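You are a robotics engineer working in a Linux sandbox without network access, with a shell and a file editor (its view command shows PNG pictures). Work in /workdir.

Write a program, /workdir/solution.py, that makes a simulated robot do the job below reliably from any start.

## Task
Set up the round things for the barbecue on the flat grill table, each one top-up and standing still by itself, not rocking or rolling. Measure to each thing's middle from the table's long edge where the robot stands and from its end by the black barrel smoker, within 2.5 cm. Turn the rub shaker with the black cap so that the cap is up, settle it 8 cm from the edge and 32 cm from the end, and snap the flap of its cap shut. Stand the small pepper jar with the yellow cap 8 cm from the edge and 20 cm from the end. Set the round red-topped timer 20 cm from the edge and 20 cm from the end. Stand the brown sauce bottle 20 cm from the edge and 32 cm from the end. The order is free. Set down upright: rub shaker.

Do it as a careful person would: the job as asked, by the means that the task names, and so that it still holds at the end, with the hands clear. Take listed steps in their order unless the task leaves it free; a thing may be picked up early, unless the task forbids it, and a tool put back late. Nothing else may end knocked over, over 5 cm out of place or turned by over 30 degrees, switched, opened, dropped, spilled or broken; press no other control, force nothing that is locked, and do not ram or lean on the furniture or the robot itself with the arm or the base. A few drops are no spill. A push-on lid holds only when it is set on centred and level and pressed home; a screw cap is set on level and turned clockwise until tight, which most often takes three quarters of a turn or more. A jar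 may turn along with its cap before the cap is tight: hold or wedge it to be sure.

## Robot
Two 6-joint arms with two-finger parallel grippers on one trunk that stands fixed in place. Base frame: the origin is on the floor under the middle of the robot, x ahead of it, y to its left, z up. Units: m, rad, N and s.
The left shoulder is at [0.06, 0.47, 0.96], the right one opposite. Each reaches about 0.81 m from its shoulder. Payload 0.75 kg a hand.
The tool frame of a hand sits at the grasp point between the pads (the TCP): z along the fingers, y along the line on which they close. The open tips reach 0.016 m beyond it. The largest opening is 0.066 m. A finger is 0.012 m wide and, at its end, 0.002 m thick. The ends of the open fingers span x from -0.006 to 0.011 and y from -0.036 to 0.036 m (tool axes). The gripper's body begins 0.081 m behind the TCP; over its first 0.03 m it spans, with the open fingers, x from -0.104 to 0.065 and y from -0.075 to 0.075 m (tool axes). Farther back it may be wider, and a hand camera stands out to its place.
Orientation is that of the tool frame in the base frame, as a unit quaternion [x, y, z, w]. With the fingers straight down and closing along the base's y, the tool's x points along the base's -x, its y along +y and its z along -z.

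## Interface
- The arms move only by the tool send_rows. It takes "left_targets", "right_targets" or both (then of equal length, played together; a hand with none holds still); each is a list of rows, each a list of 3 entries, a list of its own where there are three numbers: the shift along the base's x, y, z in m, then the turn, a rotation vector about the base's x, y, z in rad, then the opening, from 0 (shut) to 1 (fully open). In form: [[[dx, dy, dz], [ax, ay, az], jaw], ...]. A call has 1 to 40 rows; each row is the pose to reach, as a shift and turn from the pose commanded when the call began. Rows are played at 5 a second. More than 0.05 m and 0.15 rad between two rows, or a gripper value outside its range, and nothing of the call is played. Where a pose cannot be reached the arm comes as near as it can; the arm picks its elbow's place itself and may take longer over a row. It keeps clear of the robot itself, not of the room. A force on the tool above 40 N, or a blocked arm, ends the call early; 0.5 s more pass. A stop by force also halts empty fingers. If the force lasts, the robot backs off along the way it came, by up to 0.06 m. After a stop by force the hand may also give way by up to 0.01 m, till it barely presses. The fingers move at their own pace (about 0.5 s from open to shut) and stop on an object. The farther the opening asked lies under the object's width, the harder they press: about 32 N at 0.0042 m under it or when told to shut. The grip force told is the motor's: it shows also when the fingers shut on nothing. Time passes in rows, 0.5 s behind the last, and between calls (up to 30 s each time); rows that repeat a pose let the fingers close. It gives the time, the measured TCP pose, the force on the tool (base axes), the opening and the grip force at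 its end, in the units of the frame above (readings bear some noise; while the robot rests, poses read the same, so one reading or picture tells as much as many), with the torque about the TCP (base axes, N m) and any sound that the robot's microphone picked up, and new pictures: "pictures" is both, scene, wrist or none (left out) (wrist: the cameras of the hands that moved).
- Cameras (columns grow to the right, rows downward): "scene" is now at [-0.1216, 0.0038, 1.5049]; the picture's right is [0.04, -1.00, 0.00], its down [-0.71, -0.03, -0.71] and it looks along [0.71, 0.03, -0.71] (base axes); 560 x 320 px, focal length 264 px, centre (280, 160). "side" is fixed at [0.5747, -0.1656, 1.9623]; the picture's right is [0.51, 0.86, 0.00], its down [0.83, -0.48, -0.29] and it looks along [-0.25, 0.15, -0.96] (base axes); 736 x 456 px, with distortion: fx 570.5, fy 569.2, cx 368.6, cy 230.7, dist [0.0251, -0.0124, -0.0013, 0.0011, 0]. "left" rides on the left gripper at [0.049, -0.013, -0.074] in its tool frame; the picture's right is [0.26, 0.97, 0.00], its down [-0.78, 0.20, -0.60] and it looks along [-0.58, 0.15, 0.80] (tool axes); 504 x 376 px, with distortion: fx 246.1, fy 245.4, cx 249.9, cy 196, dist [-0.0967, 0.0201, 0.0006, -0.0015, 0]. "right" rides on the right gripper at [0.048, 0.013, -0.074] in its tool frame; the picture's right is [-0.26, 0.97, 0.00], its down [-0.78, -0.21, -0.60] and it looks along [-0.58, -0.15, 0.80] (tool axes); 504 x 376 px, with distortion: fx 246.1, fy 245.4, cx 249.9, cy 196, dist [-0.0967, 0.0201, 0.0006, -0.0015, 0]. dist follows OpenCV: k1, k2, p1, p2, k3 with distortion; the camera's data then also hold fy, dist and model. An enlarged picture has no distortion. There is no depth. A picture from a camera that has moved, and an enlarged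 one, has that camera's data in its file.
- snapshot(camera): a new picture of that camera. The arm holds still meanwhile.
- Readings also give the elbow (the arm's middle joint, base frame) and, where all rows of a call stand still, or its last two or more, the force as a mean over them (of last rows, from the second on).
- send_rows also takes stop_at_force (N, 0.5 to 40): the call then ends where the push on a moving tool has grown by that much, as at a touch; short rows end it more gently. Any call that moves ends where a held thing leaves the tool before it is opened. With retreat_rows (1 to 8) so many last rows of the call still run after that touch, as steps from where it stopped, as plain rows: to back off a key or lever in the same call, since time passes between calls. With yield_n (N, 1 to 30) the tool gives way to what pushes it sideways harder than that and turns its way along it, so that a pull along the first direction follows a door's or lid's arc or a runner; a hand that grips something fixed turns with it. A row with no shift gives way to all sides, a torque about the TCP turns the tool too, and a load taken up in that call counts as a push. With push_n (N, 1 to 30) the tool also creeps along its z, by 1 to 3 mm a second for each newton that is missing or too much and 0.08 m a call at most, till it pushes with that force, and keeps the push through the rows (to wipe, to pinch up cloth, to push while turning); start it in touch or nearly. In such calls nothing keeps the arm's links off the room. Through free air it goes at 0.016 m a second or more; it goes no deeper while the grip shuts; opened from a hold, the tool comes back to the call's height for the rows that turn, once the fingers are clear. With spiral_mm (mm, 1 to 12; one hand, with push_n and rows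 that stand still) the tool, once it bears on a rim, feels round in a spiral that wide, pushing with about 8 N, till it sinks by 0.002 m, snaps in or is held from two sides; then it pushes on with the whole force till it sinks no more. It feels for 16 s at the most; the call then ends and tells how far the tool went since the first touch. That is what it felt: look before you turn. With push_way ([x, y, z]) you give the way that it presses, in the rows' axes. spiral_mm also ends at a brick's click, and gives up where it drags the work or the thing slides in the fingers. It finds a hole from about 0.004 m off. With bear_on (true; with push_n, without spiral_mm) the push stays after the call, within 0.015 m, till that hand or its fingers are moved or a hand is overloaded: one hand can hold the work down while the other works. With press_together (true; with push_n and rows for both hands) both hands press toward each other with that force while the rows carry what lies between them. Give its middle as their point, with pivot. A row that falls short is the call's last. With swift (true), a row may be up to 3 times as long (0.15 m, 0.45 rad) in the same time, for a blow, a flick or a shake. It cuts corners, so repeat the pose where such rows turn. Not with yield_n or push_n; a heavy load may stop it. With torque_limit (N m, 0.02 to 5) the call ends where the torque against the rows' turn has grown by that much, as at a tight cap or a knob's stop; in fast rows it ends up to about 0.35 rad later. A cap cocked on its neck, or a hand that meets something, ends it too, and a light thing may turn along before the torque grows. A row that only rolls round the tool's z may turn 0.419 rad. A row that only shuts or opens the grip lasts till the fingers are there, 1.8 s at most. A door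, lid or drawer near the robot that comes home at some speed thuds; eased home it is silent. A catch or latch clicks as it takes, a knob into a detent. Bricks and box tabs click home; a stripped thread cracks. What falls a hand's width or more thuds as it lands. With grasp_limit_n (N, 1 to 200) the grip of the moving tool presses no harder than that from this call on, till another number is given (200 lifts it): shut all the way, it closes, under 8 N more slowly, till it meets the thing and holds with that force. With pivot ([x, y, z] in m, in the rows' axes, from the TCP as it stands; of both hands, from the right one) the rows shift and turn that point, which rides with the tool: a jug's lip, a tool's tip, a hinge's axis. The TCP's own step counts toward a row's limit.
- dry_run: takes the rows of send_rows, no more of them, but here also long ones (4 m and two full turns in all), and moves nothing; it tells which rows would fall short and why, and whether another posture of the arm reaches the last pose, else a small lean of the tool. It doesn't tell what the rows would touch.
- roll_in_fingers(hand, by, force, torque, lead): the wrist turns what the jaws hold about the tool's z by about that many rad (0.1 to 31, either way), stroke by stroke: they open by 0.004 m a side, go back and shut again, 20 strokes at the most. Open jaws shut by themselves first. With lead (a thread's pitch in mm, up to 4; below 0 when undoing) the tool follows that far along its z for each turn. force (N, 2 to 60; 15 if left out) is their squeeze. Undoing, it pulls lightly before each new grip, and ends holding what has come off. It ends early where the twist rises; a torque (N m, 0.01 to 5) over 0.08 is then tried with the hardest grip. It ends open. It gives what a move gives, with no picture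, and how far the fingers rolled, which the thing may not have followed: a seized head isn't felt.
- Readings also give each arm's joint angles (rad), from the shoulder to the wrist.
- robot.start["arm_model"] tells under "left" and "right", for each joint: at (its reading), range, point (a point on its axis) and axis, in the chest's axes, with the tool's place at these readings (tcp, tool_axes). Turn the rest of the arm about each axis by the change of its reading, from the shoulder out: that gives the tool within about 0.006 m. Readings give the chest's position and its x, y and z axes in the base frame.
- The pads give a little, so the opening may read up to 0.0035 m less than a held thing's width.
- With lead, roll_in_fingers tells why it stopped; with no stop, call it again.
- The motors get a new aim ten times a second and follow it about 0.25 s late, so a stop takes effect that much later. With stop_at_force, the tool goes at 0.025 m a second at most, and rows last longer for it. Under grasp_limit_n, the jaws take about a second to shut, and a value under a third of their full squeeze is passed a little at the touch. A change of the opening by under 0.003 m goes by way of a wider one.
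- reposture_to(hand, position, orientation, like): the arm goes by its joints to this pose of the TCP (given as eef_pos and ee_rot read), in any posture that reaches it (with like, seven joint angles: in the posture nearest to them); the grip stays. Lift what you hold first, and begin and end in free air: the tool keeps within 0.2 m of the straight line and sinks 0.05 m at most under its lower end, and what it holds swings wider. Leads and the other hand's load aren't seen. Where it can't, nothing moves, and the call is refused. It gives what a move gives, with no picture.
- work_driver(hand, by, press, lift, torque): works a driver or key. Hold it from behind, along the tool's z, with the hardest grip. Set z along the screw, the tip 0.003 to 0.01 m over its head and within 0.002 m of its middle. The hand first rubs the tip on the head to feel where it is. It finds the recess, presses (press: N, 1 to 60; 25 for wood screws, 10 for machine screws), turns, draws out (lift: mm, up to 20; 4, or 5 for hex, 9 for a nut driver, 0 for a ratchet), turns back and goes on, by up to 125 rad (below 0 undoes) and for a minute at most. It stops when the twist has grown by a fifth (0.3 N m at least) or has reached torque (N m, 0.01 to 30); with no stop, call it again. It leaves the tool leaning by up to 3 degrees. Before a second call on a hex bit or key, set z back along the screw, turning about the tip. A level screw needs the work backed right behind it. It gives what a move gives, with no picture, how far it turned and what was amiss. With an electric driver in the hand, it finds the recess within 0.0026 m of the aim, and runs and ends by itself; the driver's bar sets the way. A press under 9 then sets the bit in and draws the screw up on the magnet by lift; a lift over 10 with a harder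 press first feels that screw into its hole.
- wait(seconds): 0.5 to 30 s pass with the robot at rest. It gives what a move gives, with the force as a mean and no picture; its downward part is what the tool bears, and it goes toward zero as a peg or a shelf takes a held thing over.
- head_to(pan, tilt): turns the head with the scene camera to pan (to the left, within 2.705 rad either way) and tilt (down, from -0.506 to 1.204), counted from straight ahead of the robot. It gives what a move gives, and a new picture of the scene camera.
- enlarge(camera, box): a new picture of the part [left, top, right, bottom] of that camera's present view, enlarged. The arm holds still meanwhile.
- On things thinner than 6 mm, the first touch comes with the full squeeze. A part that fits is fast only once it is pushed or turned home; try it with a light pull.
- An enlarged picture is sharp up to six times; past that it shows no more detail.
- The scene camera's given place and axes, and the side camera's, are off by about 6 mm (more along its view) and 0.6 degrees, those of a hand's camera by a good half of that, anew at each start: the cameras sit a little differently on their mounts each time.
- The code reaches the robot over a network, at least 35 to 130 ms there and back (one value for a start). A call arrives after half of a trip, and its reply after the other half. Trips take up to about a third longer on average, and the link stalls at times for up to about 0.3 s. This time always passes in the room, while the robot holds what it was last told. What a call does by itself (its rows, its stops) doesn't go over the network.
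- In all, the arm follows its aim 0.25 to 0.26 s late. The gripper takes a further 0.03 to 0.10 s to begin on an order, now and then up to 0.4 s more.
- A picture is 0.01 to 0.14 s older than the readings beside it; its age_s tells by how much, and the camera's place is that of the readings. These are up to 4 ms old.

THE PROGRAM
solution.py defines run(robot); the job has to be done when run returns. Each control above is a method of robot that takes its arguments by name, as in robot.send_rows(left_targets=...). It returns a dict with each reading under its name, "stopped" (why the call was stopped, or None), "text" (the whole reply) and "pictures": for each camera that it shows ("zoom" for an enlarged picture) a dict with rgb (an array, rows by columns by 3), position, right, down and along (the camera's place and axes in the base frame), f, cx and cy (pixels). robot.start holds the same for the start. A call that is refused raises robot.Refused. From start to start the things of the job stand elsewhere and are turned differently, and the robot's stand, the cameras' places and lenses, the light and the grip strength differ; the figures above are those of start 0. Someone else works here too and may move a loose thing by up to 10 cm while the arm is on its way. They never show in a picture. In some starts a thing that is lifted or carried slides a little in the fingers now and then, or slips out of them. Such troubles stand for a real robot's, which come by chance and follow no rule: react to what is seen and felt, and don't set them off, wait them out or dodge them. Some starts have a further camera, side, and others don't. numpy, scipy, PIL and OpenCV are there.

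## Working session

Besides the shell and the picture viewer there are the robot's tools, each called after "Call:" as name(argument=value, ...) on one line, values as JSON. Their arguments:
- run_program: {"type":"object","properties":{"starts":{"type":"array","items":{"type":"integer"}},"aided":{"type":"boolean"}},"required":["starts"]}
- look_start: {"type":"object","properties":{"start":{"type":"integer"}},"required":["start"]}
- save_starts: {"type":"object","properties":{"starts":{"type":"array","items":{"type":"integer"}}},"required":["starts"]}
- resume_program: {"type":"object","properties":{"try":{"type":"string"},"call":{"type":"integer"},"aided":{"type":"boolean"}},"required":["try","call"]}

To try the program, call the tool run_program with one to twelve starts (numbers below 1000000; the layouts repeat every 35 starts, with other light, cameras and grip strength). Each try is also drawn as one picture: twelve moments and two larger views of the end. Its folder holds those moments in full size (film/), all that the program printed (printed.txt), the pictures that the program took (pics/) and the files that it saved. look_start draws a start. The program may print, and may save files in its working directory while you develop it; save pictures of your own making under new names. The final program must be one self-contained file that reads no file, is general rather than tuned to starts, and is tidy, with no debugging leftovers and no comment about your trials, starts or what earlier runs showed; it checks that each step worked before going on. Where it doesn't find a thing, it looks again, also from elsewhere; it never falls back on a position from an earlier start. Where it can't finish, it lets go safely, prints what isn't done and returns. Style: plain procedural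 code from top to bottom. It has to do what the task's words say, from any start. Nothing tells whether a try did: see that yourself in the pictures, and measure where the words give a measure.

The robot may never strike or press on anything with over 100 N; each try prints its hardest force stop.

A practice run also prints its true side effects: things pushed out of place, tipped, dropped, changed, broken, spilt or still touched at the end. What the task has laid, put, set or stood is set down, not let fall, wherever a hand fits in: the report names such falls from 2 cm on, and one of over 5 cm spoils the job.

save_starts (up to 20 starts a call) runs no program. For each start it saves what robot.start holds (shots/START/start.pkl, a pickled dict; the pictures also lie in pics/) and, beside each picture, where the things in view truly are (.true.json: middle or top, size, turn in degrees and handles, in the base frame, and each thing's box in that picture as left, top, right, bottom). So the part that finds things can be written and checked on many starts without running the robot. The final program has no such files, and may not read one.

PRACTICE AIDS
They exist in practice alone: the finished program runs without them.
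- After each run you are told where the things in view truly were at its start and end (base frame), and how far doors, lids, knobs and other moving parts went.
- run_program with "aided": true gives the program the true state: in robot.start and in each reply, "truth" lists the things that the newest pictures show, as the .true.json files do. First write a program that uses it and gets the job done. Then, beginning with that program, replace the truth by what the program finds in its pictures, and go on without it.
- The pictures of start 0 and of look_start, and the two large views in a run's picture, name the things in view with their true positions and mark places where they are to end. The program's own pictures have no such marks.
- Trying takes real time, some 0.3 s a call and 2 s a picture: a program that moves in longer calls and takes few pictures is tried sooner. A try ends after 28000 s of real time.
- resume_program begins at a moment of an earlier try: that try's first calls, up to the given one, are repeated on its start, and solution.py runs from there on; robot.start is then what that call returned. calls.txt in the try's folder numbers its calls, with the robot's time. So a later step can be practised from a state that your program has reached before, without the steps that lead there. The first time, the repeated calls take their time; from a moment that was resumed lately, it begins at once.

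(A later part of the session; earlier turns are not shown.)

View /workdir/dev/m.png

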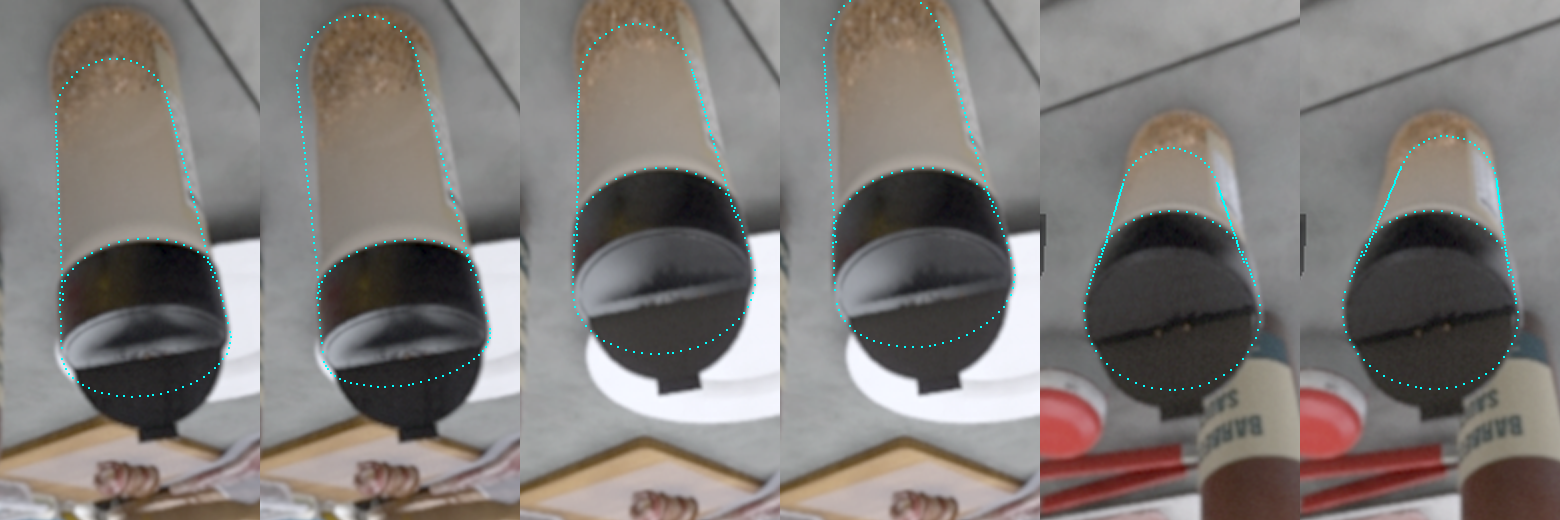

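```bash
cd /workdir/dev; wc -l p[0-9]_*.py hooks.py; cat p1_head.py p7_flap.py p8_run.py
```

```text
   88 p1_head.py
  362 p2_vision.py
  163 p3_motion.py
  245 p4_plan.py
  177 p5_look.py
  147 p6_handle.py
  146 p7_flap.py
   50 p8_run.py
   99 hooks.py
 1477 total
"""Stand the rub shaker, pepper jar, timer and sauce bottle on their places on the grill table.

The head camera finds the table's corner and the things, a hand camera guides each grasp, each
thing is carried low and lowered until the table bears it, and the shaker's flap is pushed shut.
Poses of things are (foot, axis): the middle of the underside and the direction towards the top.
Lengths are in metres, angles in radians.
"""
import contextlib
import itertools

import cv2
import numpy as np
from scipy.spatial.transform import Rotation

UP = np.array([0.0, 0.0, 1.0])
TABLE_Z = 0.80
RIM = 0.037  # width of the table's rim, from its edge to the dark seam

# Distance of each thing's place from the table's long edge and from its end.
PLACES = {"shaker": (0.08, 0.32), "jar": (0.08, 0.20), "timer": (0.20, 0.20), "bottle": (0.20, 0.32)}

# Each thing is a solid of revolution: height, radius, and the colour from there to the next row.
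PROFILES = {
    "shaker": [(0, 0, "tan"), (0, 0.024, "tan"), (0.003, 0.0265, "label"), (0.1135, 0.0265, "black"),
               (0.1136, 0.0275, "black"), (0.1365, 0.0275, "black"), (0.1365, 0, "black")],
    "jar": [(0, 0, "grey"), (0, 0.020, "grey"), (0.003, 0.0213, "grey"), (0.074, 0.0213, "grey"),
            (0.081, 0.017, "grey"), (0.085, 0.017, "yellow"), (0.0851, 0.0193, "yellow"),
            (0.1015, 0.0193, "yellow"), (0.103, 0.0178, "yellow"), (0.103, 0, "yellow")],
    "timer": [(0, 0, "grey"), (0, 0.029, "grey"), (0.003, 0.031, "grey"), (0.0345, 0.031, "pale"),
              (0.0495, 0.0305, "red"), (0.056, 0.0285, "red"), (0.061, 0.023, "red"),
              (0.063, 0.017, "red"), (0.063, 0, "red")],
    "bottle": [(0, 0, "brown"), (0, 0.026, "brown"), (0.005, 0.030, "brown"), (0.028, 0.030, "any"),
               (0.120, 0.030, "brown"), (0.135, 0.0295, "brown"), (0.155, 0.0265, "brown"),
               (0.169, 0.021, "cream"), (0.193, 0.021, "cream"), (0.194, 0.020, "cream"),
               (0.194, 0, "cream")],
}
COLOURS = ("red", "yellow", "brown", "cream", "black", "tan", "label", "pale", "grey", "any")
KEY_COLOUR = {"shaker": "label", "jar": "yellow", "timer": "red", "bottle": "brown"}
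# Heights on each thing's axis in front of which a colour shows from nearly any side.
TELLTALES = {"shaker": [(0.04, "label"), (0.125, "black")], "jar": [(0.093, "yellow")],
             "timer": [(0.06, "red")], "bottle": [(0.145, "brown"), (0.182, "cream")]}
HEIGHT = {name: rows[-1][0] for name, rows in PROFILES.items()}
RADIUS = {name: max(row[1] for row in rows) for name, rows in PROFILES.items()}

# Outline of one open finger as the hand camera sees it, in the tool frame; the other is its mirror.
FINGER = np.array([[0.017, 0.0533, -0.025], [0.0085, 0.0335, 0.018],
                   [-0.0013, 0.033, 0.017], [-0.0165, 0.0372, -0.025]])


# ---------------------------------------------------------------- geometry

def unit(v):
    return v / np.maximum(np.linalg.norm(v, axis=-1, keepdims=True), 1e-12)


def dot(a, b):
    return np.sum(a * b, axis=-1, keepdims=True)


def turn(vector):
    return Rotation.from_rotvec(vector).as_matrix()


def turn_between(start, end):
    """Rotation vector that takes the frame start to the frame end."""
    return Rotation.from_matrix(end @ np.swapaxes(start, -1, -2)).as_rotvec()


def heading(angle):
    return np.stack([np.cos(angle), np.sin(angle), np.zeros_like(angle)], axis=-1)


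def ramp(x, zero, one):
    return np.clip((x - zero) / (one - zero), 0, 1)


def standing(pose):
    return pose[1][2] > 0.8


def gap_to_thing(name, pose, points):
    along = dot(points - pose[0], pose[1])
    across = np.linalg.norm(points - pose[0] - along * pose[1], axis=-1)
    height = HEIGHT[name] + (0.02 if name == "shaker" else 0)
    return np.hypot(np.maximum(across - RADIUS[name], 0),
                    np.maximum(np.abs(along[..., 0] - height / 2) - height / 2, 0))


# ---------------------------------------------------------------- the shaker's flap
# The flap is a half disc, hinged across the middle of the cap's top. Open, it uncovers three tan holes.

FLAP_WAYS = heading(np.arange(0, 2 * np.pi, np.pi / 36))  # directions in which it may point when shut
HOLE_AREA = 60e-6
CLEAR = 0.42  # least score of a fit that places the cap well enough to read its top
HAND_CAMERA = np.array([0.049, 0.0, -0.074])  # in the tool frame, as is the next
CAP_IN_SIGHT = np.array([-0.03, 0.0, 0.055])
FINGERTIP = np.array([[x, y, 0.016] for x in (-0.003, 0.009) for y in (-0.002, 0.002)])  # of the shut fingers


def cap_marks(view, foot, axis):
    """What the cap's top shows: the direction of its uncovered holes, as long as they are many,
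    and for each of FLAP_WAYS how clearly a hinge line runs across it."""

    def colours_at(offsets):
        return sample(view["rgb"], project(view, foot + HEIGHT["shaker"] * axis + offsets - dot(offsets, axis) * UP))

    cell = 0.0005
    grid = np.moveaxis(np.mgrid[-0.03:0.03:cell, -0.03:0.03:cell, 0:1], 0, -1)[:, :, 0]
    rgb = cv2.GaussianBlur(colours_at(grid), (0, 0), 1.5) / np.clip(np.median(view["rgb"]) / 0.45, 0.6, 1.3)
    disc = cv2.getStructuringElement(cv2.MORPH_ELLIPSE, (27, 27))
    warm = cv2.morphologyEx(rgb[..., 0] - rgb[..., 2], cv2.MORPH_TOPHAT, disc) > 0.055
    holes = warm & (rgb[..., 0] > 0.22) & (np.abs(np.linalg.norm(grid, axis=2) - 0.0175) < 0.0055)
    hinge = []
    for way in FLAP_WAYS:
        band = np.arange(-0.004, 0.0041, cell)[:, None, None] * way
        level = np.log(colours_at(band + np.linspace(-0.02, 0.02, 41)[:, None] * np.cross(UP, way)).mean(2) + 0.04)
        hinge.append(np.abs(np.clip(level[3:] - level[:-3], -0.25, 0.25).mean(1)).max())
    return unit(grid[holes]).sum(0) * cell ** 2 / HOLE_AREA, np.array(hinge)


def cap_poses(table, things, way):
    """Poses from which a hand camera looks down on the cap at a slant, those that face way first."""
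    top, poses = things["shaker"][0] + HEIGHT["shaker"] * UP, []
    for hand, lean in itertools.product(HANDS, (0.3, 0.45, 0.6)):
        outward = unit((top - SHOULDER[hand]) * [1, 1, 0])
        frames = grasp_frames(UP, outward, np.pi / 2 - lean, 1) @ turn(np.linspace(-2.5, 2.5, 21)[:, None] * UP)
        tcps, sights = top - frames @ CAP_IN_SIGHT, frames @ unit(CAP_IN_SIGHT - HAND_CAMERA)
        costs = path_cost(table, things, hand, np.array([way_down(hand, *pose) for pose in zip(tcps, frames)]))
        costs += 20 * (np.arcsin(-sights[:, 2]) - 0.85) ** 2 + unit(sights * [1, 1, 0]) @ way
        poses += zip(costs, itertools.repeat(hand), tcps, frames, unit(sights * [1, 1, 0]))
    return [pose[1:] for pose in sorted(poses, key=lambda pose: pose[0]) if pose[0] < 2.5]


def look_at_cap(robot, state, table, things, way, count):
    """Look at the cap from up to count sides, until holes show; gives the summed cap_marks, or None."""
    tried, marks, last = [], [], None
    for hand, tcp, frame, sight in cap_poses(table, things, way):
        if len(marks) == count or marks and np.linalg.norm(marks[-1][0]) > 1:
            break
        if any(sight @ other > 0.5 for other in tried):
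            continue
        if last not in (None, hand):
            park(robot, state, last)
        tried, last = tried + [sight], hand
        if reach_for(robot, state, hand, tcp, frame):
            view = hand_view(robot, state, hand)
            score, foot, axis = find_near(view, "shaker", *things["shaker"], 0.024)
            if score > CLEAR:
                marks.append(cap_marks(view, foot, axis))
    for hand in HANDS:
        park(robot, state, hand)
    return [sum(column) for column in zip(*marks)] or None


def plan_push(table, things, way):
    """The hand and the frame, nearly upright, with which to push the flap shut; None if none reaches."""
    top, pushes = things["shaker"][0] + HEIGHT["shaker"] * UP, []
    around = heading(np.arange(0, 2 * np.pi, np.pi / 12))
    for hand, lean in itertools.product(HANDS, (0, 0.15, 0.3, 0.45)):
        frames = grasp_frames(UP, around, np.pi / 2 - lean, 1)
        costs = path_cost(table, things, hand, backing_paths(hand, top + 0.016 * UP, frames, 0.07), "shaker")
        pushes += zip(costs + lean * (1 - 0.5 * around @ way), itertools.repeat(hand), frames)
    cost, hand, frame = min(pushes, key=lambda push: push[0])
    return (hand, frame) if np.isfinite(cost) else None


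def along_sight(point, frame, height):
    """The point moved to this height along the hand camera's line of sight, in which a fit is least sure."""
    sight = frame @ (CAP_IN_SIGHT - HAND_CAMERA)
    return point + sight * (height - point[2]) / sight[2]


def push_flap(robot, state, things, hand, frame, way, reaches):
    """Push the flap shut with the fingertips; tells whether it clicked, or None if it was not pressed.

    The tips first feel the height of the cap behind the hinge. Then they go down a spiral that closes
    in on the hinge, so they bear down and don't tip the shaker, once for each of reaches until it clicks.
    """
    top, skew, looks = things["shaker"][0] + HEIGHT["shaker"] * UP, np.eye(3), []
    if not reach_for(robot, state, hand, top - frame @ CAP_IN_SIGHT + 0.015 * UP, frame):
        return None
    for above in (0.015, 0.0):
        move_to(robot, state, hand, top - frame @ CAP_IN_SIGHT + above * UP, skew @ frame, within=0.006)
        merged = look_at(robot, state, hand, "shaker", things["shaker"], HEIGHT["shaker"], looks)
        if merged is None:
            return None
        top, skew = along_sight(merged[0], frame, TABLE_Z + HEIGHT["shaker"]), merged[1]
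    set_jaw(robot, state, hand, 0.0)
    corners, frame = FINGERTIP @ frame.T, skew @ frame
    tip = np.append(corners.mean(0)[:2], corners[:, 2].min())
    state["heard"] = ""
    pressed = (move_to(robot, state, hand, top - tip - 0.013 * way + 0.04 * UP, frame, 0.008, within=0.003)
               and move_to(robot, state, hand, top - tip - 0.013 * way + 0.014 * UP, frame, 0.006)
               and lower_until_borne(robot, state, hand, 0.036))
    top = along_sight(top, frame, (read_pose(state, hand)[0] + tip)[2])
    angles = np.linspace(2.0, 0.3, 12)[:, None]
    spiral = np.minimum(0.0155 + 0.008 * angles, 0.027) * (np.cos(angles) * way + np.sin(angles) * UP)
    for reach in reaches:
        if not pressed or "click" in state["heard"]:
            break
        tcps = top - tip + (reach - np.ptp(corners @ way) / 2) * way + spiral
        pressed = (move_to(robot, state, hand, tcps[0], frame, 0.005, within=0.002)
                   and play_path(robot, state, hand, joints_for(hand, tcps, frame), 0.003)
                   and lower_until_borne(robot, state, hand, 0.02))
    move_to(robot, state, hand, read_pose(state, hand)[0] + 0.06 * UP, frame, 0.01)
    set_jaw(robot, state, hand, 1.0)
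    return "click" in state["heard"] or (False if pressed else None)


def shut_flap(robot, state, table, things):
    """Push the flap home and look at it again; tells whether it is shut.

    Where no hole shows, the flap may still be ajar, so both halves of the cap's top are pressed.
    """
    marks = look_at_cap(robot, state, table, things, np.zeros(3), 4)
    if marks is None:
        return False
    holes, hinge = marks
    way = FLAP_WAYS[np.argmax(hinge + 0.15 * np.linalg.norm(holes) * FLAP_WAYS @ holes)]
    gaping, pressed, clicked = np.linalg.norm(holes) > 0.5, 0, False
    for way in [way] if gaping else [way, -way]:
        push = plan_push(table, things, way)
        if push:
            clicked = push_flap(robot, state, things, *push, way, (0.002, 0.009) if gaping else (0.0,))
            pressed += clicked is not None
            park(robot, state, push[0])
        if clicked:
            break
    if not clicked and pressed < 2:
        return False
    marks = look_at_cap(robot, state, table, things, way, 1)
    return marks is None or np.linalg.norm(marks[0]) < 0.5


# ---------------------------------------------------------------- the job

ROUNDS = 18
TOLERANCE = 0.025


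def misplacement(table, name, pose):
    return np.linalg.norm((pose[0] - place_of(table, name))[:2]) if standing(pose) else np.inf


def set_up(robot, state, undone):
    """Survey and act in turns until all is as asked; undone always names what is not."""
    for hand in HANDS:
        park(robot, state, hand)
    table = find_table(robot, state)
    if table is None:
        print("The table's corner was not found.")
        return
    settings, flap_shut, pushes = dict.fromkeys(PLACES, 0), False, 0
    for turns_left in range(ROUNDS, -1, -1):
        things = survey(robot, state, table)
        errors = {name: misplacement(table, name, pose) for name, pose in things.items()}
        undone[:] = [f"the {name} is not on its place" for name in PLACES if errors.get(name, np.inf) > TOLERANCE]
        undone += [] if flap_shut else ["the shaker's flap is not shut"]
        if turns_left == 0:
            return
        names = [name for name in things if errors[name] > min(0.006 + 0.002 * settings[name], 0.016)]
        move = plan_next(table, things, names)
        if move:
            arrived = move_thing(robot, state, table, things, move)
            settings[move["name"]] += arrived
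            flap_shut = flap_shut and (arrived or move["name"] != "shaker")
        elif not flap_shut and pushes < 5 and np.isfinite(errors.get("shaker", np.inf)):
            flap_shut, pushes = shut_flap(robot, state, table, things), pushes + 1
        else:
            return


def run(robot):
    state = {"reply": robot.start, "heard": "", "jaw": dict.fromkeys(HANDS, 1.0),
             "lead": {hand: np.zeros(6) for hand in HANDS}, "mounts": {hand: [] for hand in HANDS}}
    undone = ["nothing is set up"]
    try:
        set_up(robot, state, undone)
    except robot.Refused as refusal:
        print("The robot refused a call:", refusal)
        for hand in HANDS:
            with contextlib.suppress(robot.Refused):
                let_go(robot, state, hand)
    print("Not done: " + "; ".join(undone) + "." if undone else "All four things stand on their places, flap shut.")
```

```bash
cd /workdir/dev; cat p5_look.py p3_motion.py
```

```text
# ---------------------------------------------------------------- looking

# Least scores of a fit: where a thing is expected, anywhere on the table, and beyond doubt.
SEEN, FOUND, SURE = 0.3, 0.44, 0.5


def close_up(robot, camera, whole, points):
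    """An enlarged view of the part of the picture whole that holds these points."""
    rows, columns = whole["free"].shape
    pixels = project(whole, np.asarray(points))
    low = np.clip(pixels.min(0) - 4, 0, [columns - 40, rows - 24])
    high = np.clip(pixels.max(0) + 4, low + [40, 24], [columns, rows])
    box = [int(low[0]), int(low[1]), int(high[0]), int(high[1])]
    return make_view(robot.enlarge(camera=camera, box=box)["pictures"]["zoom"])


def box_corners(low, high):
    return np.array(list(itertools.product(*zip(low, high))))


def table_corner(view, edge_range, end_range, stretch, slants):
    """The corner between the long edge and the smoker's end, and the directions along both."""
    strength, on_edge, inward = find_rim(view, edge_range, np.array([1.0, 0, 0]), stretch, slants)
    if strength < 0.004:
        return None
    strength, on_end, _ = find_rim(view, end_range, np.array([0, 1.0, 0]),
                                   (on_edge[0] + 0.07, on_edge[0] + 0.26), slants)
    if strength < 0.004:
        return None
    lengthwise = np.cross(UP, inward)
    return {"corner": on_edge + ((on_end - on_edge) @ lengthwise) * lengthwise,
            "inward": inward, "lengthwise": lengthwise}


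def find_table(robot, state):
    """Turn the head to the table and measure its corner, first roughly, then enlarged."""
    for pan, tilt in ((0.0, 0.87), (-0.35, 0.95), (0.3, 0.8)):
        state["reply"] = robot.head_to(pan=pan, tilt=tilt)
        state["scene"] = make_view(state["reply"]["pictures"]["scene"])
        rough = table_corner(state["scene"], (0.1, 0.45), (-0.9, 0.1), (-0.15, 0.5), np.arange(-0.1, 0.101, 0.005))
        if rough:
            x, y, _ = corner = rough["corner"]
            view = close_up(robot, "scene", state["scene"], box_corners(corner - [0.04, 0.04, 0], corner + [0.3, 0.55, 0]))
            table = table_corner(view, (x - 0.03, x + 0.03), (y - 0.03, y + 0.03), (y + 0.07, y + 0.5),
                                 np.arange(-0.1, 0.101, 0.003))
            if table:
                return dict(table, last={}, failed=[])
    return None


def work_area(table):
    """Low and high corner of the space in which the things are sought."""
    return table["corner"] + [0.01, 0.01, 0], table["corner"] + [0.66, 0.76, 0.17]


def table_view(robot, state, table):
    """The head camera's enlarged view of the work area, with the arms marked as hiding it."""
    view = close_up(robot, "scene", state["scene"], box_corners(*work_area(table)))
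    for hand in HANDS:
        tcp, frame, elbow = arm_pose(hand, read_joints(state, hand))
        wrist = tcp - WRIST_TO_TCP * frame[:, 2]
        points = np.vstack([tcp + HAND_BALLS[:, :3] @ frame.T, np.linspace(wrist, elbow, 8),
                            np.linspace(elbow, SHOULDER[hand], 8)])
        for point, radius in zip(points, np.append(HAND_BALLS[:, 3] + 0.008, [0.045] * 16)):
            depth = (point - view["eye"]) @ view["axes"][2]
            if depth > 0.1:
                cv2.circle(view["free"], project(view, point).astype(int).tolist(), int(view["f"] * radius / depth), 0, -1)
    return view


def trust(table, name, foot, axis):
    """A bonus for the pose that the thing last had, less a penalty for each grasp that failed there."""
    last_foot, last_axis = table["last"].get(name, (foot, -axis))
    failures = sum(move["name"] == name and np.linalg.norm(move["start"] - foot - move["level"] * axis) < 0.015
                   for move in table["failed"])
    return 0.08 * (np.linalg.norm(last_foot - foot) < 0.02 and last_axis @ axis > 0.9) - 0.1 * failures


def find_things(view, table, low, high, known, least):
    """Poses of the things that are not yet known and that the view shows between low and high."""
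    found = {}
    for name in sorted(set(PLACES) - set(known), key=lambda name: (name == "shaker", -HEIGHT[name])):
        best, others = 0.0, {**known, **found}
        for lying in (False, True):
            score, foot, axis = find_on_table(view, name, low, high, lying, others)
            bias = trust(table, name, foot, axis) if score else 0
            if score + max(bias, 0) > least and score + bias - 0.08 * lying > best:
                best, found[name] = score + bias, (foot, axis)
            if best > SURE + 0.05:
                break
    return found


def map_clutter(table, view, things):
    """Note how far each spot is from the flat things on the table, and from the taller bowl of sauce."""
    xs, ys = (table["corner"][k] - MAP_MARGIN + MAP_CELL * np.arange(MAP_SIZE[k]) for k in (0, 1))
    view = dict(view, free=view["free"].copy())
    for name, (foot, axis) in things.items():
        hull = cv2.convexHull(project(view, outline(name, foot, axis, view["eye"])[0]).astype(np.int32))
        cv2.fillPoly(view["free"], [hull], 0)
        cv2.polylines(view["free"], [hull], True, 0, 7)
    rgb, shown = from_above(view, view["rgb"], xs, ys, 0.012)
    ratio = rgb / np.median(rgb[40:85, 45:110].reshape(-1, 3), axis=0)
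    flat = shown & ((np.ptp(ratio, axis=2) > 0.25 * ratio.max(2) + 0.05) | (ratio.min(2) > 1.55))
    brown, shown = from_above(view, view["colours"][..., COLOURS.index("brown")], xs, ys, 0.028)
    table["clutter"] = {}
    for height, marks, speck, around in ((0.03, flat, 2, 0), (0.055, shown & (brown > 0.5), 9, 0.028)):
        marks[:25], marks[:, :25] = False, False
        marks = cv2.morphologyEx(marks.astype(np.uint8), cv2.MORPH_OPEN, np.ones((speck, speck), np.uint8))
        table["clutter"][height] = np.clip(MAP_CELL * cv2.distanceTransform(1 - marks, cv2.DIST_L2, 5) - around, 0, 1)


def tool_view(robot, state, hand):
    """A new view from the hand's camera, given in the tool frame; the open fingers in it gauge its mount."""
    view = make_view(robot.snapshot(camera=hand)["pictures"][hand])
    tcp, frame = read_pose(state, hand)
    view["eye"], view["axes"] = frame.T @ (view["eye"] - tcp), view["axes"] @ frame
    if state["jaw"][hand] == 1:
        state["mounts"][hand].append(fit_mount(view))
    eyes, axes, quality = (np.array(column) for column in zip(*state["mounts"][hand]))
    weights = np.maximum(quality, 0.01) ** 8
    view["eye"] = np.average(eyes, axis=0, weights=weights)
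    view["axes"] = Rotation.from_matrix(axes).mean(weights).as_matrix()
    hide_fingers(view, state["reply"][hand + "_width"])
    return view


def hand_view(robot, state, hand):
    view, (tcp, frame) = tool_view(robot, state, hand), read_pose(state, hand)
    return dict(view, eye=tcp + frame @ view["eye"], axes=view["axes"] @ frame.T)


def other_views(robot, state, table):
    """Further views of the table, one after the other, for things that the head camera misses."""
    low, high = work_area(table)
    yield close_up(robot, "scene", state["scene"], box_corners(low - [0, 0.05, 0], high + [0.15, 0.3, 0]))
    if "side" in robot.start["pictures"]:
        yield make_view(robot.snapshot(camera="side")["pictures"]["side"])
    for hand in HANDS:
        toward = unit(((low + high) / 2 - SHOULDER[hand]) * [1, 1, 0])
        frame = grasp_frames(UP, toward, 1.3, 1)
        reach_for(robot, state, hand, SHOULDER[hand] + 0.36 * toward + 0.16 * UP, frame)
        view = hand_view(robot, state, hand)
        park(robot, state, hand)
        yield view


def survey(robot, state, table):
    """Where the things are now; one that is not found is left out."""
    low, high = work_area(table)
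    views, further = [table_view(robot, state, table)], other_views(robot, state, table)
    things = find_things(views[0], table, low, high, {}, SURE)
    high = high + [0.1, 0.3, 0]
    while len(things) < len(PLACES) and (view := next(further, None)):
        views.append(view)
        things.update(find_things(view, table, low, high, things, SURE))
    for view in views:
        things.update(find_things(view, table, low, high, things, FOUND))
    table["last"].update(things)
    map_clutter(table, views[0], things)
    return things


def shifted_things(robot, state, table, things, held=None):
    """Those of the things that the head camera now plainly sees somewhere else, with their new poses."""
    view = table_view(robot, state, table)
    shifted = {}
    for name, (foot, axis) in things.items():
        in_sight = lookup(view, project(view, outline(name, foot, axis, view["eye"])[0]))[2].mean() > 0.7
        if name != held and in_sight and likeness(view, name, foot[None], axis[None])[0] < 0.45:
            others = {other: pose for other, pose in things.items() if other != name}
            pose = find_things(view, table, foot - 0.2, foot + 0.2, others, FOUND).get(name)
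            if pose and np.linalg.norm(pose[0] - foot) > 0.015:
                shifted[name] = pose
    return shifted


# ---------------------------------------------------------------- the arms
# Both arms are described by the right arm's joint directions; MIRROR converts the readings.

HANDS = ("left", "right")
SHOULDER = {"left": np.array([0.06, 0.47, 0.96]), "right": np.array([0.06, -0.47, 0.96])}
MIRROR = {"left": np.array([-1, 1, 1, -1, 1, -1]), "right": np.ones(6)}
UPPER_ARM, FOREARM, WRIST_TO_TCP = np.array([0.0596, 0.0, 0.3]), 0.3, 0.2
JOINT_LOW = np.array([-2.0, -1.6, 0.45, -2.9, 0.22, -2.95])
JOINT_HIGH = np.array([2.0, 1.15, 2.8, 2.9, 2.12, 2.95])
PARKED = np.array([0.0, -0.337, 1.585, 0.0, 1.9, 0.0])
FRICTION = np.array([0.003, 0.0155, 0.0065, 0.004, 0.005, 0.002])  # how far a moving joint trails


def euler(order, angles):
    flat = np.reshape(angles, (-1, len(order)))
    return Rotation.from_euler(order, flat).as_matrix().reshape(np.shape(angles)[:-1] + (3, 3))


def arm_pose(hand, joints):
    """TCP, tool frame and elbow for these joint angles."""
    elbow = SHOULDER[hand] + euler("ZY", joints[..., :2]) @ UPPER_ARM
    forearm = euler("ZY", np.stack([joints[..., 0], joints[..., 1] + joints[..., 2]], axis=-1))
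    frame = forearm @ euler("ZYZ", joints[..., 3:])
    return elbow + FOREARM * forearm[..., 2] + WRIST_TO_TCP * frame[..., 2], frame, elbow


def joints_for(hand, tcp, frame):
    """Joint angles for these tool poses, with the elbow up and the wrist bent down."""
    wrist = tcp - WRIST_TO_TCP * frame[..., 2] - SHOULDER[hand]
    upper, crook = np.linalg.norm(UPPER_ARM), np.arctan2(UPPER_ARM[0], UPPER_ARM[2])
    bend = np.arccos(np.clip((dot(wrist, wrist)[..., 0] - upper ** 2 - FOREARM ** 2)
                             / (2 * upper * FOREARM), -1, 1))
    swing = np.arctan2(wrist[..., 1], wrist[..., 0])
    lean = (np.arctan2(np.hypot(wrist[..., 0], wrist[..., 1]), wrist[..., 2])
            - np.arctan2(FOREARM * np.sin(bend), upper + FOREARM * np.cos(bend)))
    m = np.swapaxes(euler("ZY", np.stack([swing, lean + bend], axis=-1)), -1, -2) @ frame
    return np.stack([swing, lean - crook, bend + crook, np.arctan2(m[..., 1, 2], m[..., 0, 2]),
                     np.arccos(np.clip(m[..., 2, 2], -1, 1)), np.arctan2(m[..., 2, 1], -m[..., 2, 0])], axis=-1)


def read_pose(state, hand):
    reply = state["reply"]
    return np.array(reply[hand + "_eef_pos"]), Rotation.from_quat(reply[hand + "_ee_rot"]).as_matrix()


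def read_joints(state, hand):
    return np.delete(state["reply"][hand + "_joint angles"], 2) * MIRROR[hand]


def send_poses(robot, state, hand, tcps, frames):
    """Play tool poses as rows, the first being the pose commanded now; tells whether all were played."""
    poses = [(tcps[0], frames[0])]
    for tcp, frame in zip(tcps[1:], frames[1:]):
        last, shift, spin = poses[-1], tcp - poses[-1][0], turn_between(poses[-1][1], frame)
        count = int(max(np.linalg.norm(shift) / 0.045, np.linalg.norm(spin) / 0.14)) + 1
        poses += [(last[0] + shift * t, turn(spin * t) @ last[1]) for t in np.arange(1, count + 1) / count]
    while len(poses) > 1:
        rows = [[(tcp - poses[0][0]).tolist(), turn_between(poses[0][1], frame).tolist(), state["jaw"][hand]]
                for tcp, frame in poses[1:41]]
        rows = list(itertools.takewhile(lambda row: np.linalg.norm(row[1]) < 2.8, rows))
        state["reply"] = robot.send_rows(**{hand + "_targets": rows})
        state["heard"] += "".join(line for line in state["reply"]["text"].splitlines() if line.startswith("heard"))
        if state["reply"]["stopped"]:
            return False
        poses = poses[len(rows):]
    return True


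def play_path(robot, state, hand, path, pace):
    """Play these joint angles, at most pace a row and slower at long reach, leading each joint by its friction."""
    path = np.vstack([read_joints(state, hand), path])
    tcps, frames, _ = arm_pose(hand, path)
    effort = np.max([np.linalg.norm(np.diff(tcps, axis=0), axis=1) / pace,
                     np.linalg.norm(turn_between(frames[:-1], frames[1:]), axis=1) / min(4.5 * pace, 0.12),
                     np.abs(np.diff(path, axis=0)).max(1) / (0.025 + 0.135 * ramp(path[1:, 2], 1.05, 1.7))], axis=0)
    progress = np.concatenate([[0], np.cumsum(effort + 1e-6)])
    count = int(progress[-1]) + 3
    row = np.arange(count)
    times = np.concatenate([[0], np.cumsum(np.minimum(np.minimum(row + 1, count - row) / 3, 1))])
    times = np.append(times, times[-1]) * progress[-1] / times[-1]
    path = np.stack([np.interp(times, progress, joint) for joint in path.T], axis=1)
    leads = [state["lead"][hand]]
    for step in np.diff(path, axis=0):
        leads.append(np.clip(leads[-1] + 6 * step, -FRICTION, FRICTION))
    played = send_poses(robot, state, hand, *arm_pose(hand, path + leads)[:2])
    moved = read_joints(state, hand) - path[0]
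    stuck = np.clip(leads[-1] + path[-1] - path[0], -FRICTION, FRICTION)
    nudged = np.where(np.abs(moved) > 0.0015, np.sign(moved) * FRICTION, stuck)
    state["lead"][hand] = played * np.where(np.ptp(path, axis=0) < FRICTION, nudged, leads[-1])
    return played


def follow(robot, state, hand, path, pace):
    """Move through these joint angles. Friction alone can trip the force stop, so go on slower after one."""
    for _ in range(3):
        if play_path(robot, state, hand, path, pace):
            return True
        if "force" not in state["reply"]["stopped"]:
            break
        path, pace = path[np.abs(path - read_joints(state, hand)).sum(1).argmin():], pace / 2
    return False


def straight(hand, tcp, frame, end_tcp, end_frame, count=10):
    """Joint angles along the straight line between two tool poses, without the first."""
    t = np.linspace(0, 1, count + 1)[1:, None]
    return joints_for(hand, tcp + t * (end_tcp - tcp), turn(t * turn_between(frame, end_frame)) @ frame)


def move_to(robot, state, hand, tcp, frame, pace=0.02, within=None):
    """Move straight to a pose; with within, go on until the reading lies that near."""
    for _ in range(3):
        if not follow(robot, state, hand, straight(hand, *read_pose(state, hand), tcp, frame), pace):
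            return False
        if within is None or np.linalg.norm(read_pose(state, hand)[0] - tcp) < within:
            break
    return np.linalg.norm(read_pose(state, hand)[0] - tcp) < 0.03


def set_jaw(robot, state, hand, jaw, rows=2):
    """Open or shut the fingers evenly over so many rows."""
    steps = list(np.linspace(state["jaw"][hand], jaw, rows + 1)[1:]) + [jaw, jaw]
    state["reply"] = robot.send_rows(**{hand + "_targets": [[[0, 0, 0], [0, 0, 0], float(s)] for s in steps]})
    state["jaw"][hand] = jaw


def overhead(hand, tcp, frame):
    """Joint angles that hold the hand as it is, high above the table and drawn in if need be."""
    inward = unit((SHOULDER[hand] - tcp + WRIST_TO_TCP * frame[:, 2]) * [1, 1, 0])
    top = np.array([tcp[0], tcp[1], max(tcp[2], TABLE_Z + 0.29)])
    joints = joints_for(hand, top + np.arange(0, 0.2, 0.01)[:, None] * inward, frame)
    return joints[np.argmax(joints[:, 2] > 1.15)]


def swing(start, end):
    """Joint angles on the way between two postures, leaning back halfway to stay high."""
    t = np.linspace(0, 1, 25)[1:, None]
    return start + t * (end - start) - np.sin(np.pi * t) * [0, min(0.25, np.abs(end - start).max() / 4), 0, 0, 0, 0]


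def way_down(hand, tcp, frame):
    """Joint angles from overhead down to this pose."""
    top = overhead(hand, tcp, frame)
    return np.vstack([top, straight(hand, arm_pose(hand, top)[0], frame, tcp, frame)])


def way_up(state, hand):
    return way_down(hand, *read_pose(state, hand))[-2::-1]


def reach_for(robot, state, hand, tcp, frame):
    """Go up, over the things and down to this pose."""
    up, down = way_up(state, hand), way_down(hand, tcp, frame)
    return follow(robot, state, hand, np.vstack([up, swing(up[-1], down[0]), down[1:]]), 0.035)


def park(robot, state, hand):
    """Take the hand up and out of the head camera's way."""
    if np.abs(read_joints(state, hand) - PARKED).max() > 0.15:
        up = way_up(state, hand)
        follow(robot, state, hand, np.vstack([up, swing(up[-1], PARKED)]), 0.035)
```

```bash
cd /workdir/dev; cat p6_handle.py; cat hooks.py
```

```text
# ---------------------------------------------------------------- handling

# Openings that the fingers may read when they hold each thing.
HELD_WIDTH = {"shaker": (0.044, 0.059), "jar": (0.03, 0.047), "timer": (0.052, 0.0645), "bottle": (0.034, 0.0635)}


def merge_looks(looks, axis):
    """Where a point lies by the arm's readings, and the small turn by which they misread the hand.

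    Each look holds the TCP, the point and the thing's axis as they appeared from the hand camera.
    """
    rows, values = [np.c_[np.zeros((3, 3)), np.eye(3)] / 0.05], [np.zeros(3)]
    for tcp, point, seen_axis in looks:
        error = 0.0003 + 0.012 * np.linalg.norm(point - tcp)
        rows += [np.c_[np.eye(3), np.cross(point - tcp, -np.eye(3)).T] / error,
                 np.c_[np.zeros((3, 3)), np.cross(axis, -np.eye(3)).T] / 0.02]
        values += [point / error, (seen_axis - axis) / 0.02]
    solution = np.linalg.lstsq(np.vstack(rows), np.concatenate(values), rcond=None)[0]
    return solution[:3], turn(solution[3:])


def look_at(robot, state, hand, name, pose, level, looks):
    """Add a look at the point at this level of the thing's axis; gives merge_looks, or None if unseen."""
    foot, axis = pose
    point, skew = merge_looks(looks, axis) if looks else (foot + level * axis, np.eye(3))
    tcp = read_pose(state, hand)[0]
    expected = tcp + skew @ (point - level * axis - tcp)
    score, foot, seen_axis = find_near(hand_view(robot, state, hand), name, expected, skew @ axis,
                                       0.01 if looks else 0.03)
    if score < SEEN:
        return None
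    looks.append((tcp, foot + level * seen_axis, seen_axis))
    return merge_looks(looks, axis)


def back_away(robot, state, hand, distance):
    tcp, frame = read_pose(state, hand)
    move_to(robot, state, hand, tcp - distance * frame[:, 2], frame, 0.015)


def take(robot, state, table, things, move):
    """Come at the thing under the hand camera's guidance and grip it; gives the grip, or None."""
    name, hand, frame, level = move["name"], move["hand"], move["pick"], move["level"]
    point, axis, skew, looks = move["start"], things[name][1], np.eye(3), []
    if not reach_for(robot, state, hand, point - LOOKS[0] * frame[:, 2], frame):
        return None
    for back in LOOKS:
        if looks and not move_to(robot, state, hand, point - back * frame[:, 2], skew @ frame, within=0.003):
            return None
        if shifted_things(robot, state, table, things):
            return None
        merged = look_at(robot, state, hand, name, things[name], level, looks)
        if merged is None or np.linalg.norm(merged[0] - move["start"]) > 0.045:
            return None
        point, skew = merged
    aim = point - (0 if standing(things[name]) else 0.004) * frame[:, 2]  # keeps the tips off what it lies on
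    if not (move_to(robot, state, hand, aim - 0.036 * frame[:, 2], skew @ frame, 0.008, within=0.0015)
            and move_to(robot, state, hand, aim, skew @ frame, 0.008)):
        return None
    tcp = read_pose(state, hand)[0]
    if np.linalg.norm(tcp - aim) > 0.01:
        return None
    set_jaw(robot, state, hand, 0.0, 4)
    if not holds(state, hand, name):
        return None
    return {"foot": frame.T @ (point - tcp) * [1, 0, 1] - level * frame.T @ axis, "axis": frame.T @ axis,
            "skew": frame.T @ skew @ frame, "offset": point - move["start"], "view": tool_view(robot, state, hand)}


def holds(state, hand, name):
    return HELD_WIDTH[name][0] < state["reply"][hand + "_width"] < HELD_WIDTH[name][1]


def has_slid(robot, state, hand, name, grip):
    """Look at the held thing. If it has slid or turned in the fingers, bring grip up to date and tell so."""
    view = tool_view(robot, state, hand)
    foot, axis = track_held(grip["view"], view, name, grip["foot"], grip["axis"])
    slid = np.linalg.norm(axis - grip["axis"]) > 0.1 or abs(foot @ axis - grip["foot"] @ grip["axis"]) > 0.007
    if slid:
        grip.update(view=view, foot=foot, axis=axis)
    return slid


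def lower_until_borne(robot, state, hand, depth):
    """Go down in small steps until something stops the hand, then ease off to a light touch."""
    start, frame = read_pose(state, hand)
    for sunk in np.arange(0.004, depth, 0.004):
        tcp = read_pose(state, hand)[0]
        move_to(robot, state, hand, np.append(start[:2], tcp[2] - 0.004), frame, 0.004)
        short = sunk - (start - read_pose(state, hand)[0])[2]
        if short > 0.006:
            return send_poses(robot, state, hand, [tcp, tcp + (short - 0.003) * UP], [frame, frame])
    return False


def carry(robot, state, table, things, move, grip):
    """Carry the held thing to just above its spot, and set it right again if it slides on the way.

    Tells whether it got there.
    """
    name, hand = move["name"], move["hand"]
    things = {**things, **shifted_things(robot, state, table, things, name)}
    others = {other: pose for other, pose in things.items() if other != name}
    tcp, frame = read_pose(state, hand)
    going = (is_free(others, name, move["spot"], 0.008)
             and move_to(robot, state, hand, tcp + 0.025 * UP, frame, 0.01, within=0.006))
    for leg in range(4):
        if not (going and holds(state, hand, name)):
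            break
        if not has_slid(robot, state, hand, name, grip) and leg > 0:
            return True
        tcp, frame = read_pose(state, hand)
        cost, path, goal = plan_put(table, others, move, grip, (tcp - grip["offset"], frame @ grip["skew"].T))
        if np.isinf(cost):
            break
        tcps, frames, _ = arm_pose(hand, path)
        tcps, frames = tcps + grip["offset"], frames @ grip["skew"]
        going = (move_to(robot, state, hand, tcps[0], frames[0], 0.01, within=0.006) and holds(state, hand, name)
                 and follow(robot, state, hand, joints_for(hand, tcps, frames), 0.018) and holds(state, hand, name)
                 and move_to(robot, state, hand, goal + grip["offset"] + 0.016 * UP, frames[-1], 0.008, within=0.003))
    return False


def let_go(robot, state, hand):
    """Lower whatever the hand holds until it is borne, open the fingers and take the hand away."""
    if state["jaw"][hand] < 1 and state["reply"][hand + "_width"] > 0.003:
        lower_until_borne(robot, state, hand, read_pose(state, hand)[0][2] - TABLE_Z)
        set_jaw(robot, state, hand, 1.0, 6)
    if read_pose(state, hand)[0][2] < TABLE_Z + 0.25:
        back_away(robot, state, hand, BACK_OFF)
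    park(robot, state, hand)
    if state["jaw"][hand] < 1:
        set_jaw(robot, state, hand, 1.0)


def move_thing(robot, state, table, things, move):
    """Make one planned move; tells whether the thing was stood on its spot."""
    grip = take(robot, state, table, things, move)
    arrived = bool(grip) and carry(robot, state, table, things, move, grip)
    let_go(robot, state, move["hand"])
    if arrived:
        table["last"][move["name"]] = (move["spot"], UP)
    else:
        table["failed"].append(move)
    return arrived




# ---- development hooks
import time as _time, pickle as _pickle
np.set_printoptions(precision=4, suppress=True, linewidth=200)
import builtins as _b
_F=open('log.txt','w')
def print(*a):
    _b.print(*a,file=_F,flush=True)
    if str(a[0]).startswith(('Not done','All four','The ')): _b.print(*a)
_LOG=[]; _T={'calls':0,'views':[], 'truth':{}}
def _mm(v): return (np.asarray(v)*1e3).round(1)
def _deg(v): return np.degrees(np.asarray(v)).round(1)
def _wrap(name,fn):
    orig=globals()[name]
    def w(*a,**k):
        r=orig(*a,**k); fn(r,*a,**k); return r
    globals()[name]=w
def _draw(view,fits,txt):
    im=(np.clip(view['rgb'],0,1)*255*(.6+.4*view['free'][...,None])).astype(np.uint8)
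    for n,f,a in fits:
        if f is None: continue
        for p in project(view,outline(n,f,a,view['eye'])[0]):
            x,y=np.rint(p).astype(int)
            if 0<=x<im.shape[1] and 0<=y<im.shape[0]: im[y,x]=(0,255,255)
    cv2.putText(im,txt,(3,14),0,.5,(255,255,0))
    cv2.imwrite('dbg_%03d_%02d.jpg'%(_T['calls'],len(_T['views'])),im[...,::-1]); _T['views'].append(0)
def _fn(r,view,name,foot,axis,reach,*a,**k):
    print(_T['calls'],'   near',name,'%.2f'%r[0],'vs expected',_mm(r[1]+r[2]*GRIP[name]-foot-axis*GRIP[name]),'axis',r[2].round(3))
    _draw(view,[(name,r[1],r[2])],'%s %.2f'%(name,r[0]))
    _LOG.append(('near',name,{k:((np.clip(v,0,1)*255).astype(np.uint8) if k=='rgb' else v) for k,v in view.items() if k!='colours'},foot,axis,reach,r))
_wrap('find_near',_fn)
def _pk(view): return {k:((np.clip(v,0,1)*255).astype(np.uint8) if k=='rgb' else v) for k,v in view.items() if k!='colours'}
def _fh(r,before,view,name,foot,axis):
    print(_T['calls'],'   held',name,'turn %.1f'%np.degrees(np.cross(axis,r[1])[1]),'slide %.1f'%_mm(r[0]@r[1]-foot@axis),'aside %.1f'%_mm(np.cross(r[0],r[1])[1]-np.cross(foot,axis)[1]))
    _LOG.append(('held',name,_pk(before),_pk(view),foot,axis,_T['calls'],_T.pop('induced',None),r))
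_wrap('track_held',_fh)
_INDUCE=[]
def _ind(grip,robot,state,table,things,move):
    if grip and _INDUCE:
        a,d=_INDUCE.pop(0); h=move['hand']; tcp,R=read_pose(state,h)
        set_jaw(robot,state,h,1.0); move_to(robot,state,h,tcp+d*things[move['name']][1],R@turn(np.array([0,a,0])),.005,within=.002); set_jaw(robot,state,h,0.0,4)
        t2,R2=read_pose(state,h); f=R2.T@(tcp+R@grip['foot']-t2); x=R2.T@R@grip['axis']; _T['induced']=(f,x)
        print('INDUCED turn %.1f'%np.degrees(np.cross(grip['axis'],x)[1]),'slide %.1f'%_mm(f@x-grip['foot']@grip['axis']),'aside %.1f'%_mm(np.cross(f,x)[1]-np.cross(grip['foot'],grip['axis'])[1]))
_wrap('take',_ind)
_wrap('has_slid',lambda r,*a:r and print('SLID'))
def _ft(r,view,name,low,high,lying,*a,**k):
    _T.setdefault('sc',[]).append('%s%s %.2f'%(name,'~'*lying,r[0]))
_wrap('find_on_table',_ft)
def _fs(r,view,*a,**k):
    if 'sc' not in _T: return
    print(_T['calls'],'  find',*_T.pop('sc',[])); _draw(view,[(n,*p) for n,p in r.items()],'find')
    _LOG.append(('find',{k:((np.clip(v,0,1)*255).astype(np.uint8) if k=='rgb' else v) for k,v in view.items() if k!='colours'},(set(PLACES)-set(a[3]),a[1],a[2]),r,dict(_T['truth'])))
_wrap('find_things',_fs)
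def _sv(r,robot,state,table):
    print(_T['calls'],'SURVEY',{n:(_mm((p[0]-place_of(table,n))[:2]).tolist(),standing(p)) for n,p in r.items()})
    cv2.imwrite('clutter_%03d.png'%_T['calls'],np.clip(np.dstack([table['clutter'][h] for h in (.03,.03,.055)])*5000,0,255).astype(np.uint8)[::-1,::-1])
_wrap('survey',_sv)
_wrap('find_table',lambda r,*a,**k:print('TABLE',r))
_wrap('shifted_things',lambda r,*a,**k:r and print('SHIFTED',r))
_wrap('look_at',lambda r,*a,**k:r and print('   merged',r[0],_deg(Rotation.from_matrix(r[1]).as_rotvec())))
def _pl(m,*a,**k):
    az=lambda R:np.degrees(np.arctan2(R[1,2],R[0,2]))
    if m: print('PLAN %s/%s c%.1f sl%.2f az%.0f>%.0f%s'%(m['name'],m['hand'][0],m['cost'],np.arcsin(-m['put'][2,2]),az(m['pick']),az(m['put']),'F' if m['put'][2,0]>0 else ''),m['spot'])
_mt=move_thing
def move_thing(robot,state,table,things,move):
    _pl(move); return _mt(robot,state,table,things,move)
def _fo(r,robot,state,hand,path,*a,**k):
    p,R,_=arm_pose(hand,path[-1]); p1,R1=read_pose(state,hand); y=state['reply']
    print(_T['calls'],'    mv',hand[0],p1,'err',_mm(p1-p),'lat %.1f'%_mm((p1-p)@R[:,1]),'%.1fdeg'%np.degrees(np.linalg.norm(turn_between(R,R1))),'F',y[hand+'_wrist_force'],'w',y[hand+'_width'],y['stopped'] or '',[l for l in y['text'].split('\n') if 'reach' in l] or '')
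_wrap('play_path',_fo)
_wrap('set_jaw',lambda r,robot,state,hand,jaw,*a:print(_T['calls'],'    jaw',jaw,state['reply'][hand+'_width'],read_pose(state,hand)[0],state['reply'][hand+'_finger_force'],state['reply']['stopped'] or '',[l for l in state['reply']['text'].split('\n') if 'sound' in l or 'heard' in l] or ''))
_wrap('take',lambda r,*a:print('TAKE',r and (_mm(r['foot']),_mm(r['offset']),_deg(Rotation.from_matrix(r['skew']).as_rotvec()))))
_wrap('carry',lambda r,*a:print('CARRY',r))
_wrap('lower_until_borne',lambda r,robot,state,hand,*a:print('   borne',r))
def _fe(r,view,foot,axis):
    h,g=r; d=unit(foot+HEIGHT['shaker']*axis-view['eye'])
    print('   CAP az %.0f el %.0f holes %.2f dir %.0f hinge %d %.2f'%(_deg(np.arctan2(d[1],d[0])),-_deg(np.arcsin(d[2])),np.linalg.norm(h),_deg(np.arctan2(h[1],h[0])),g.argmax()*5%180,g.max()))
_wrap('cap_marks',_fe)
_wrap('shut_flap',lambda r,*a:print('FLAP',r))
_wrap('push_flap',lambda r,*a:print('PUSH',r))
class _Proxy:
    def __init__(s,r): s._r=r; s.start=r.start; s.Refused=r.Refused
    def __getattr__(s,n):
        f=getattr(s._r,n)
        def g(*a,**k):
            _T['calls']+=1; y=f(*a,**k)
            if n=='send_rows' and any(w in y['text'] for w in ('click','thud','sound','heard','microphone')): print('      SOUND',[l for l in y['text'].split('\n') if any(w in l for w in ('click','thud','sound','heard','microphone'))])
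            for t in y.get('truth') or []:
                key=(tuple(t.get('centre',())),t.get('tilt'),t.get('now'))
                if _T['truth'].get(t['name'],key)!=key and not (t['name'] in ('lid','black sifter cap') or 'now' in t and t['now']==_T['truth'][t['name']][2]): print('      TRUTH',t['name'],key)
                _T['truth'][t['name']]=key
            return y
        return g
_run=run
def run(robot):
    try: _run(_Proxy(robot))
    finally:
        _pickle.dump(_LOG,open('log.pkl','wb')); print('cpu %.0f'%_time.process_time())
```

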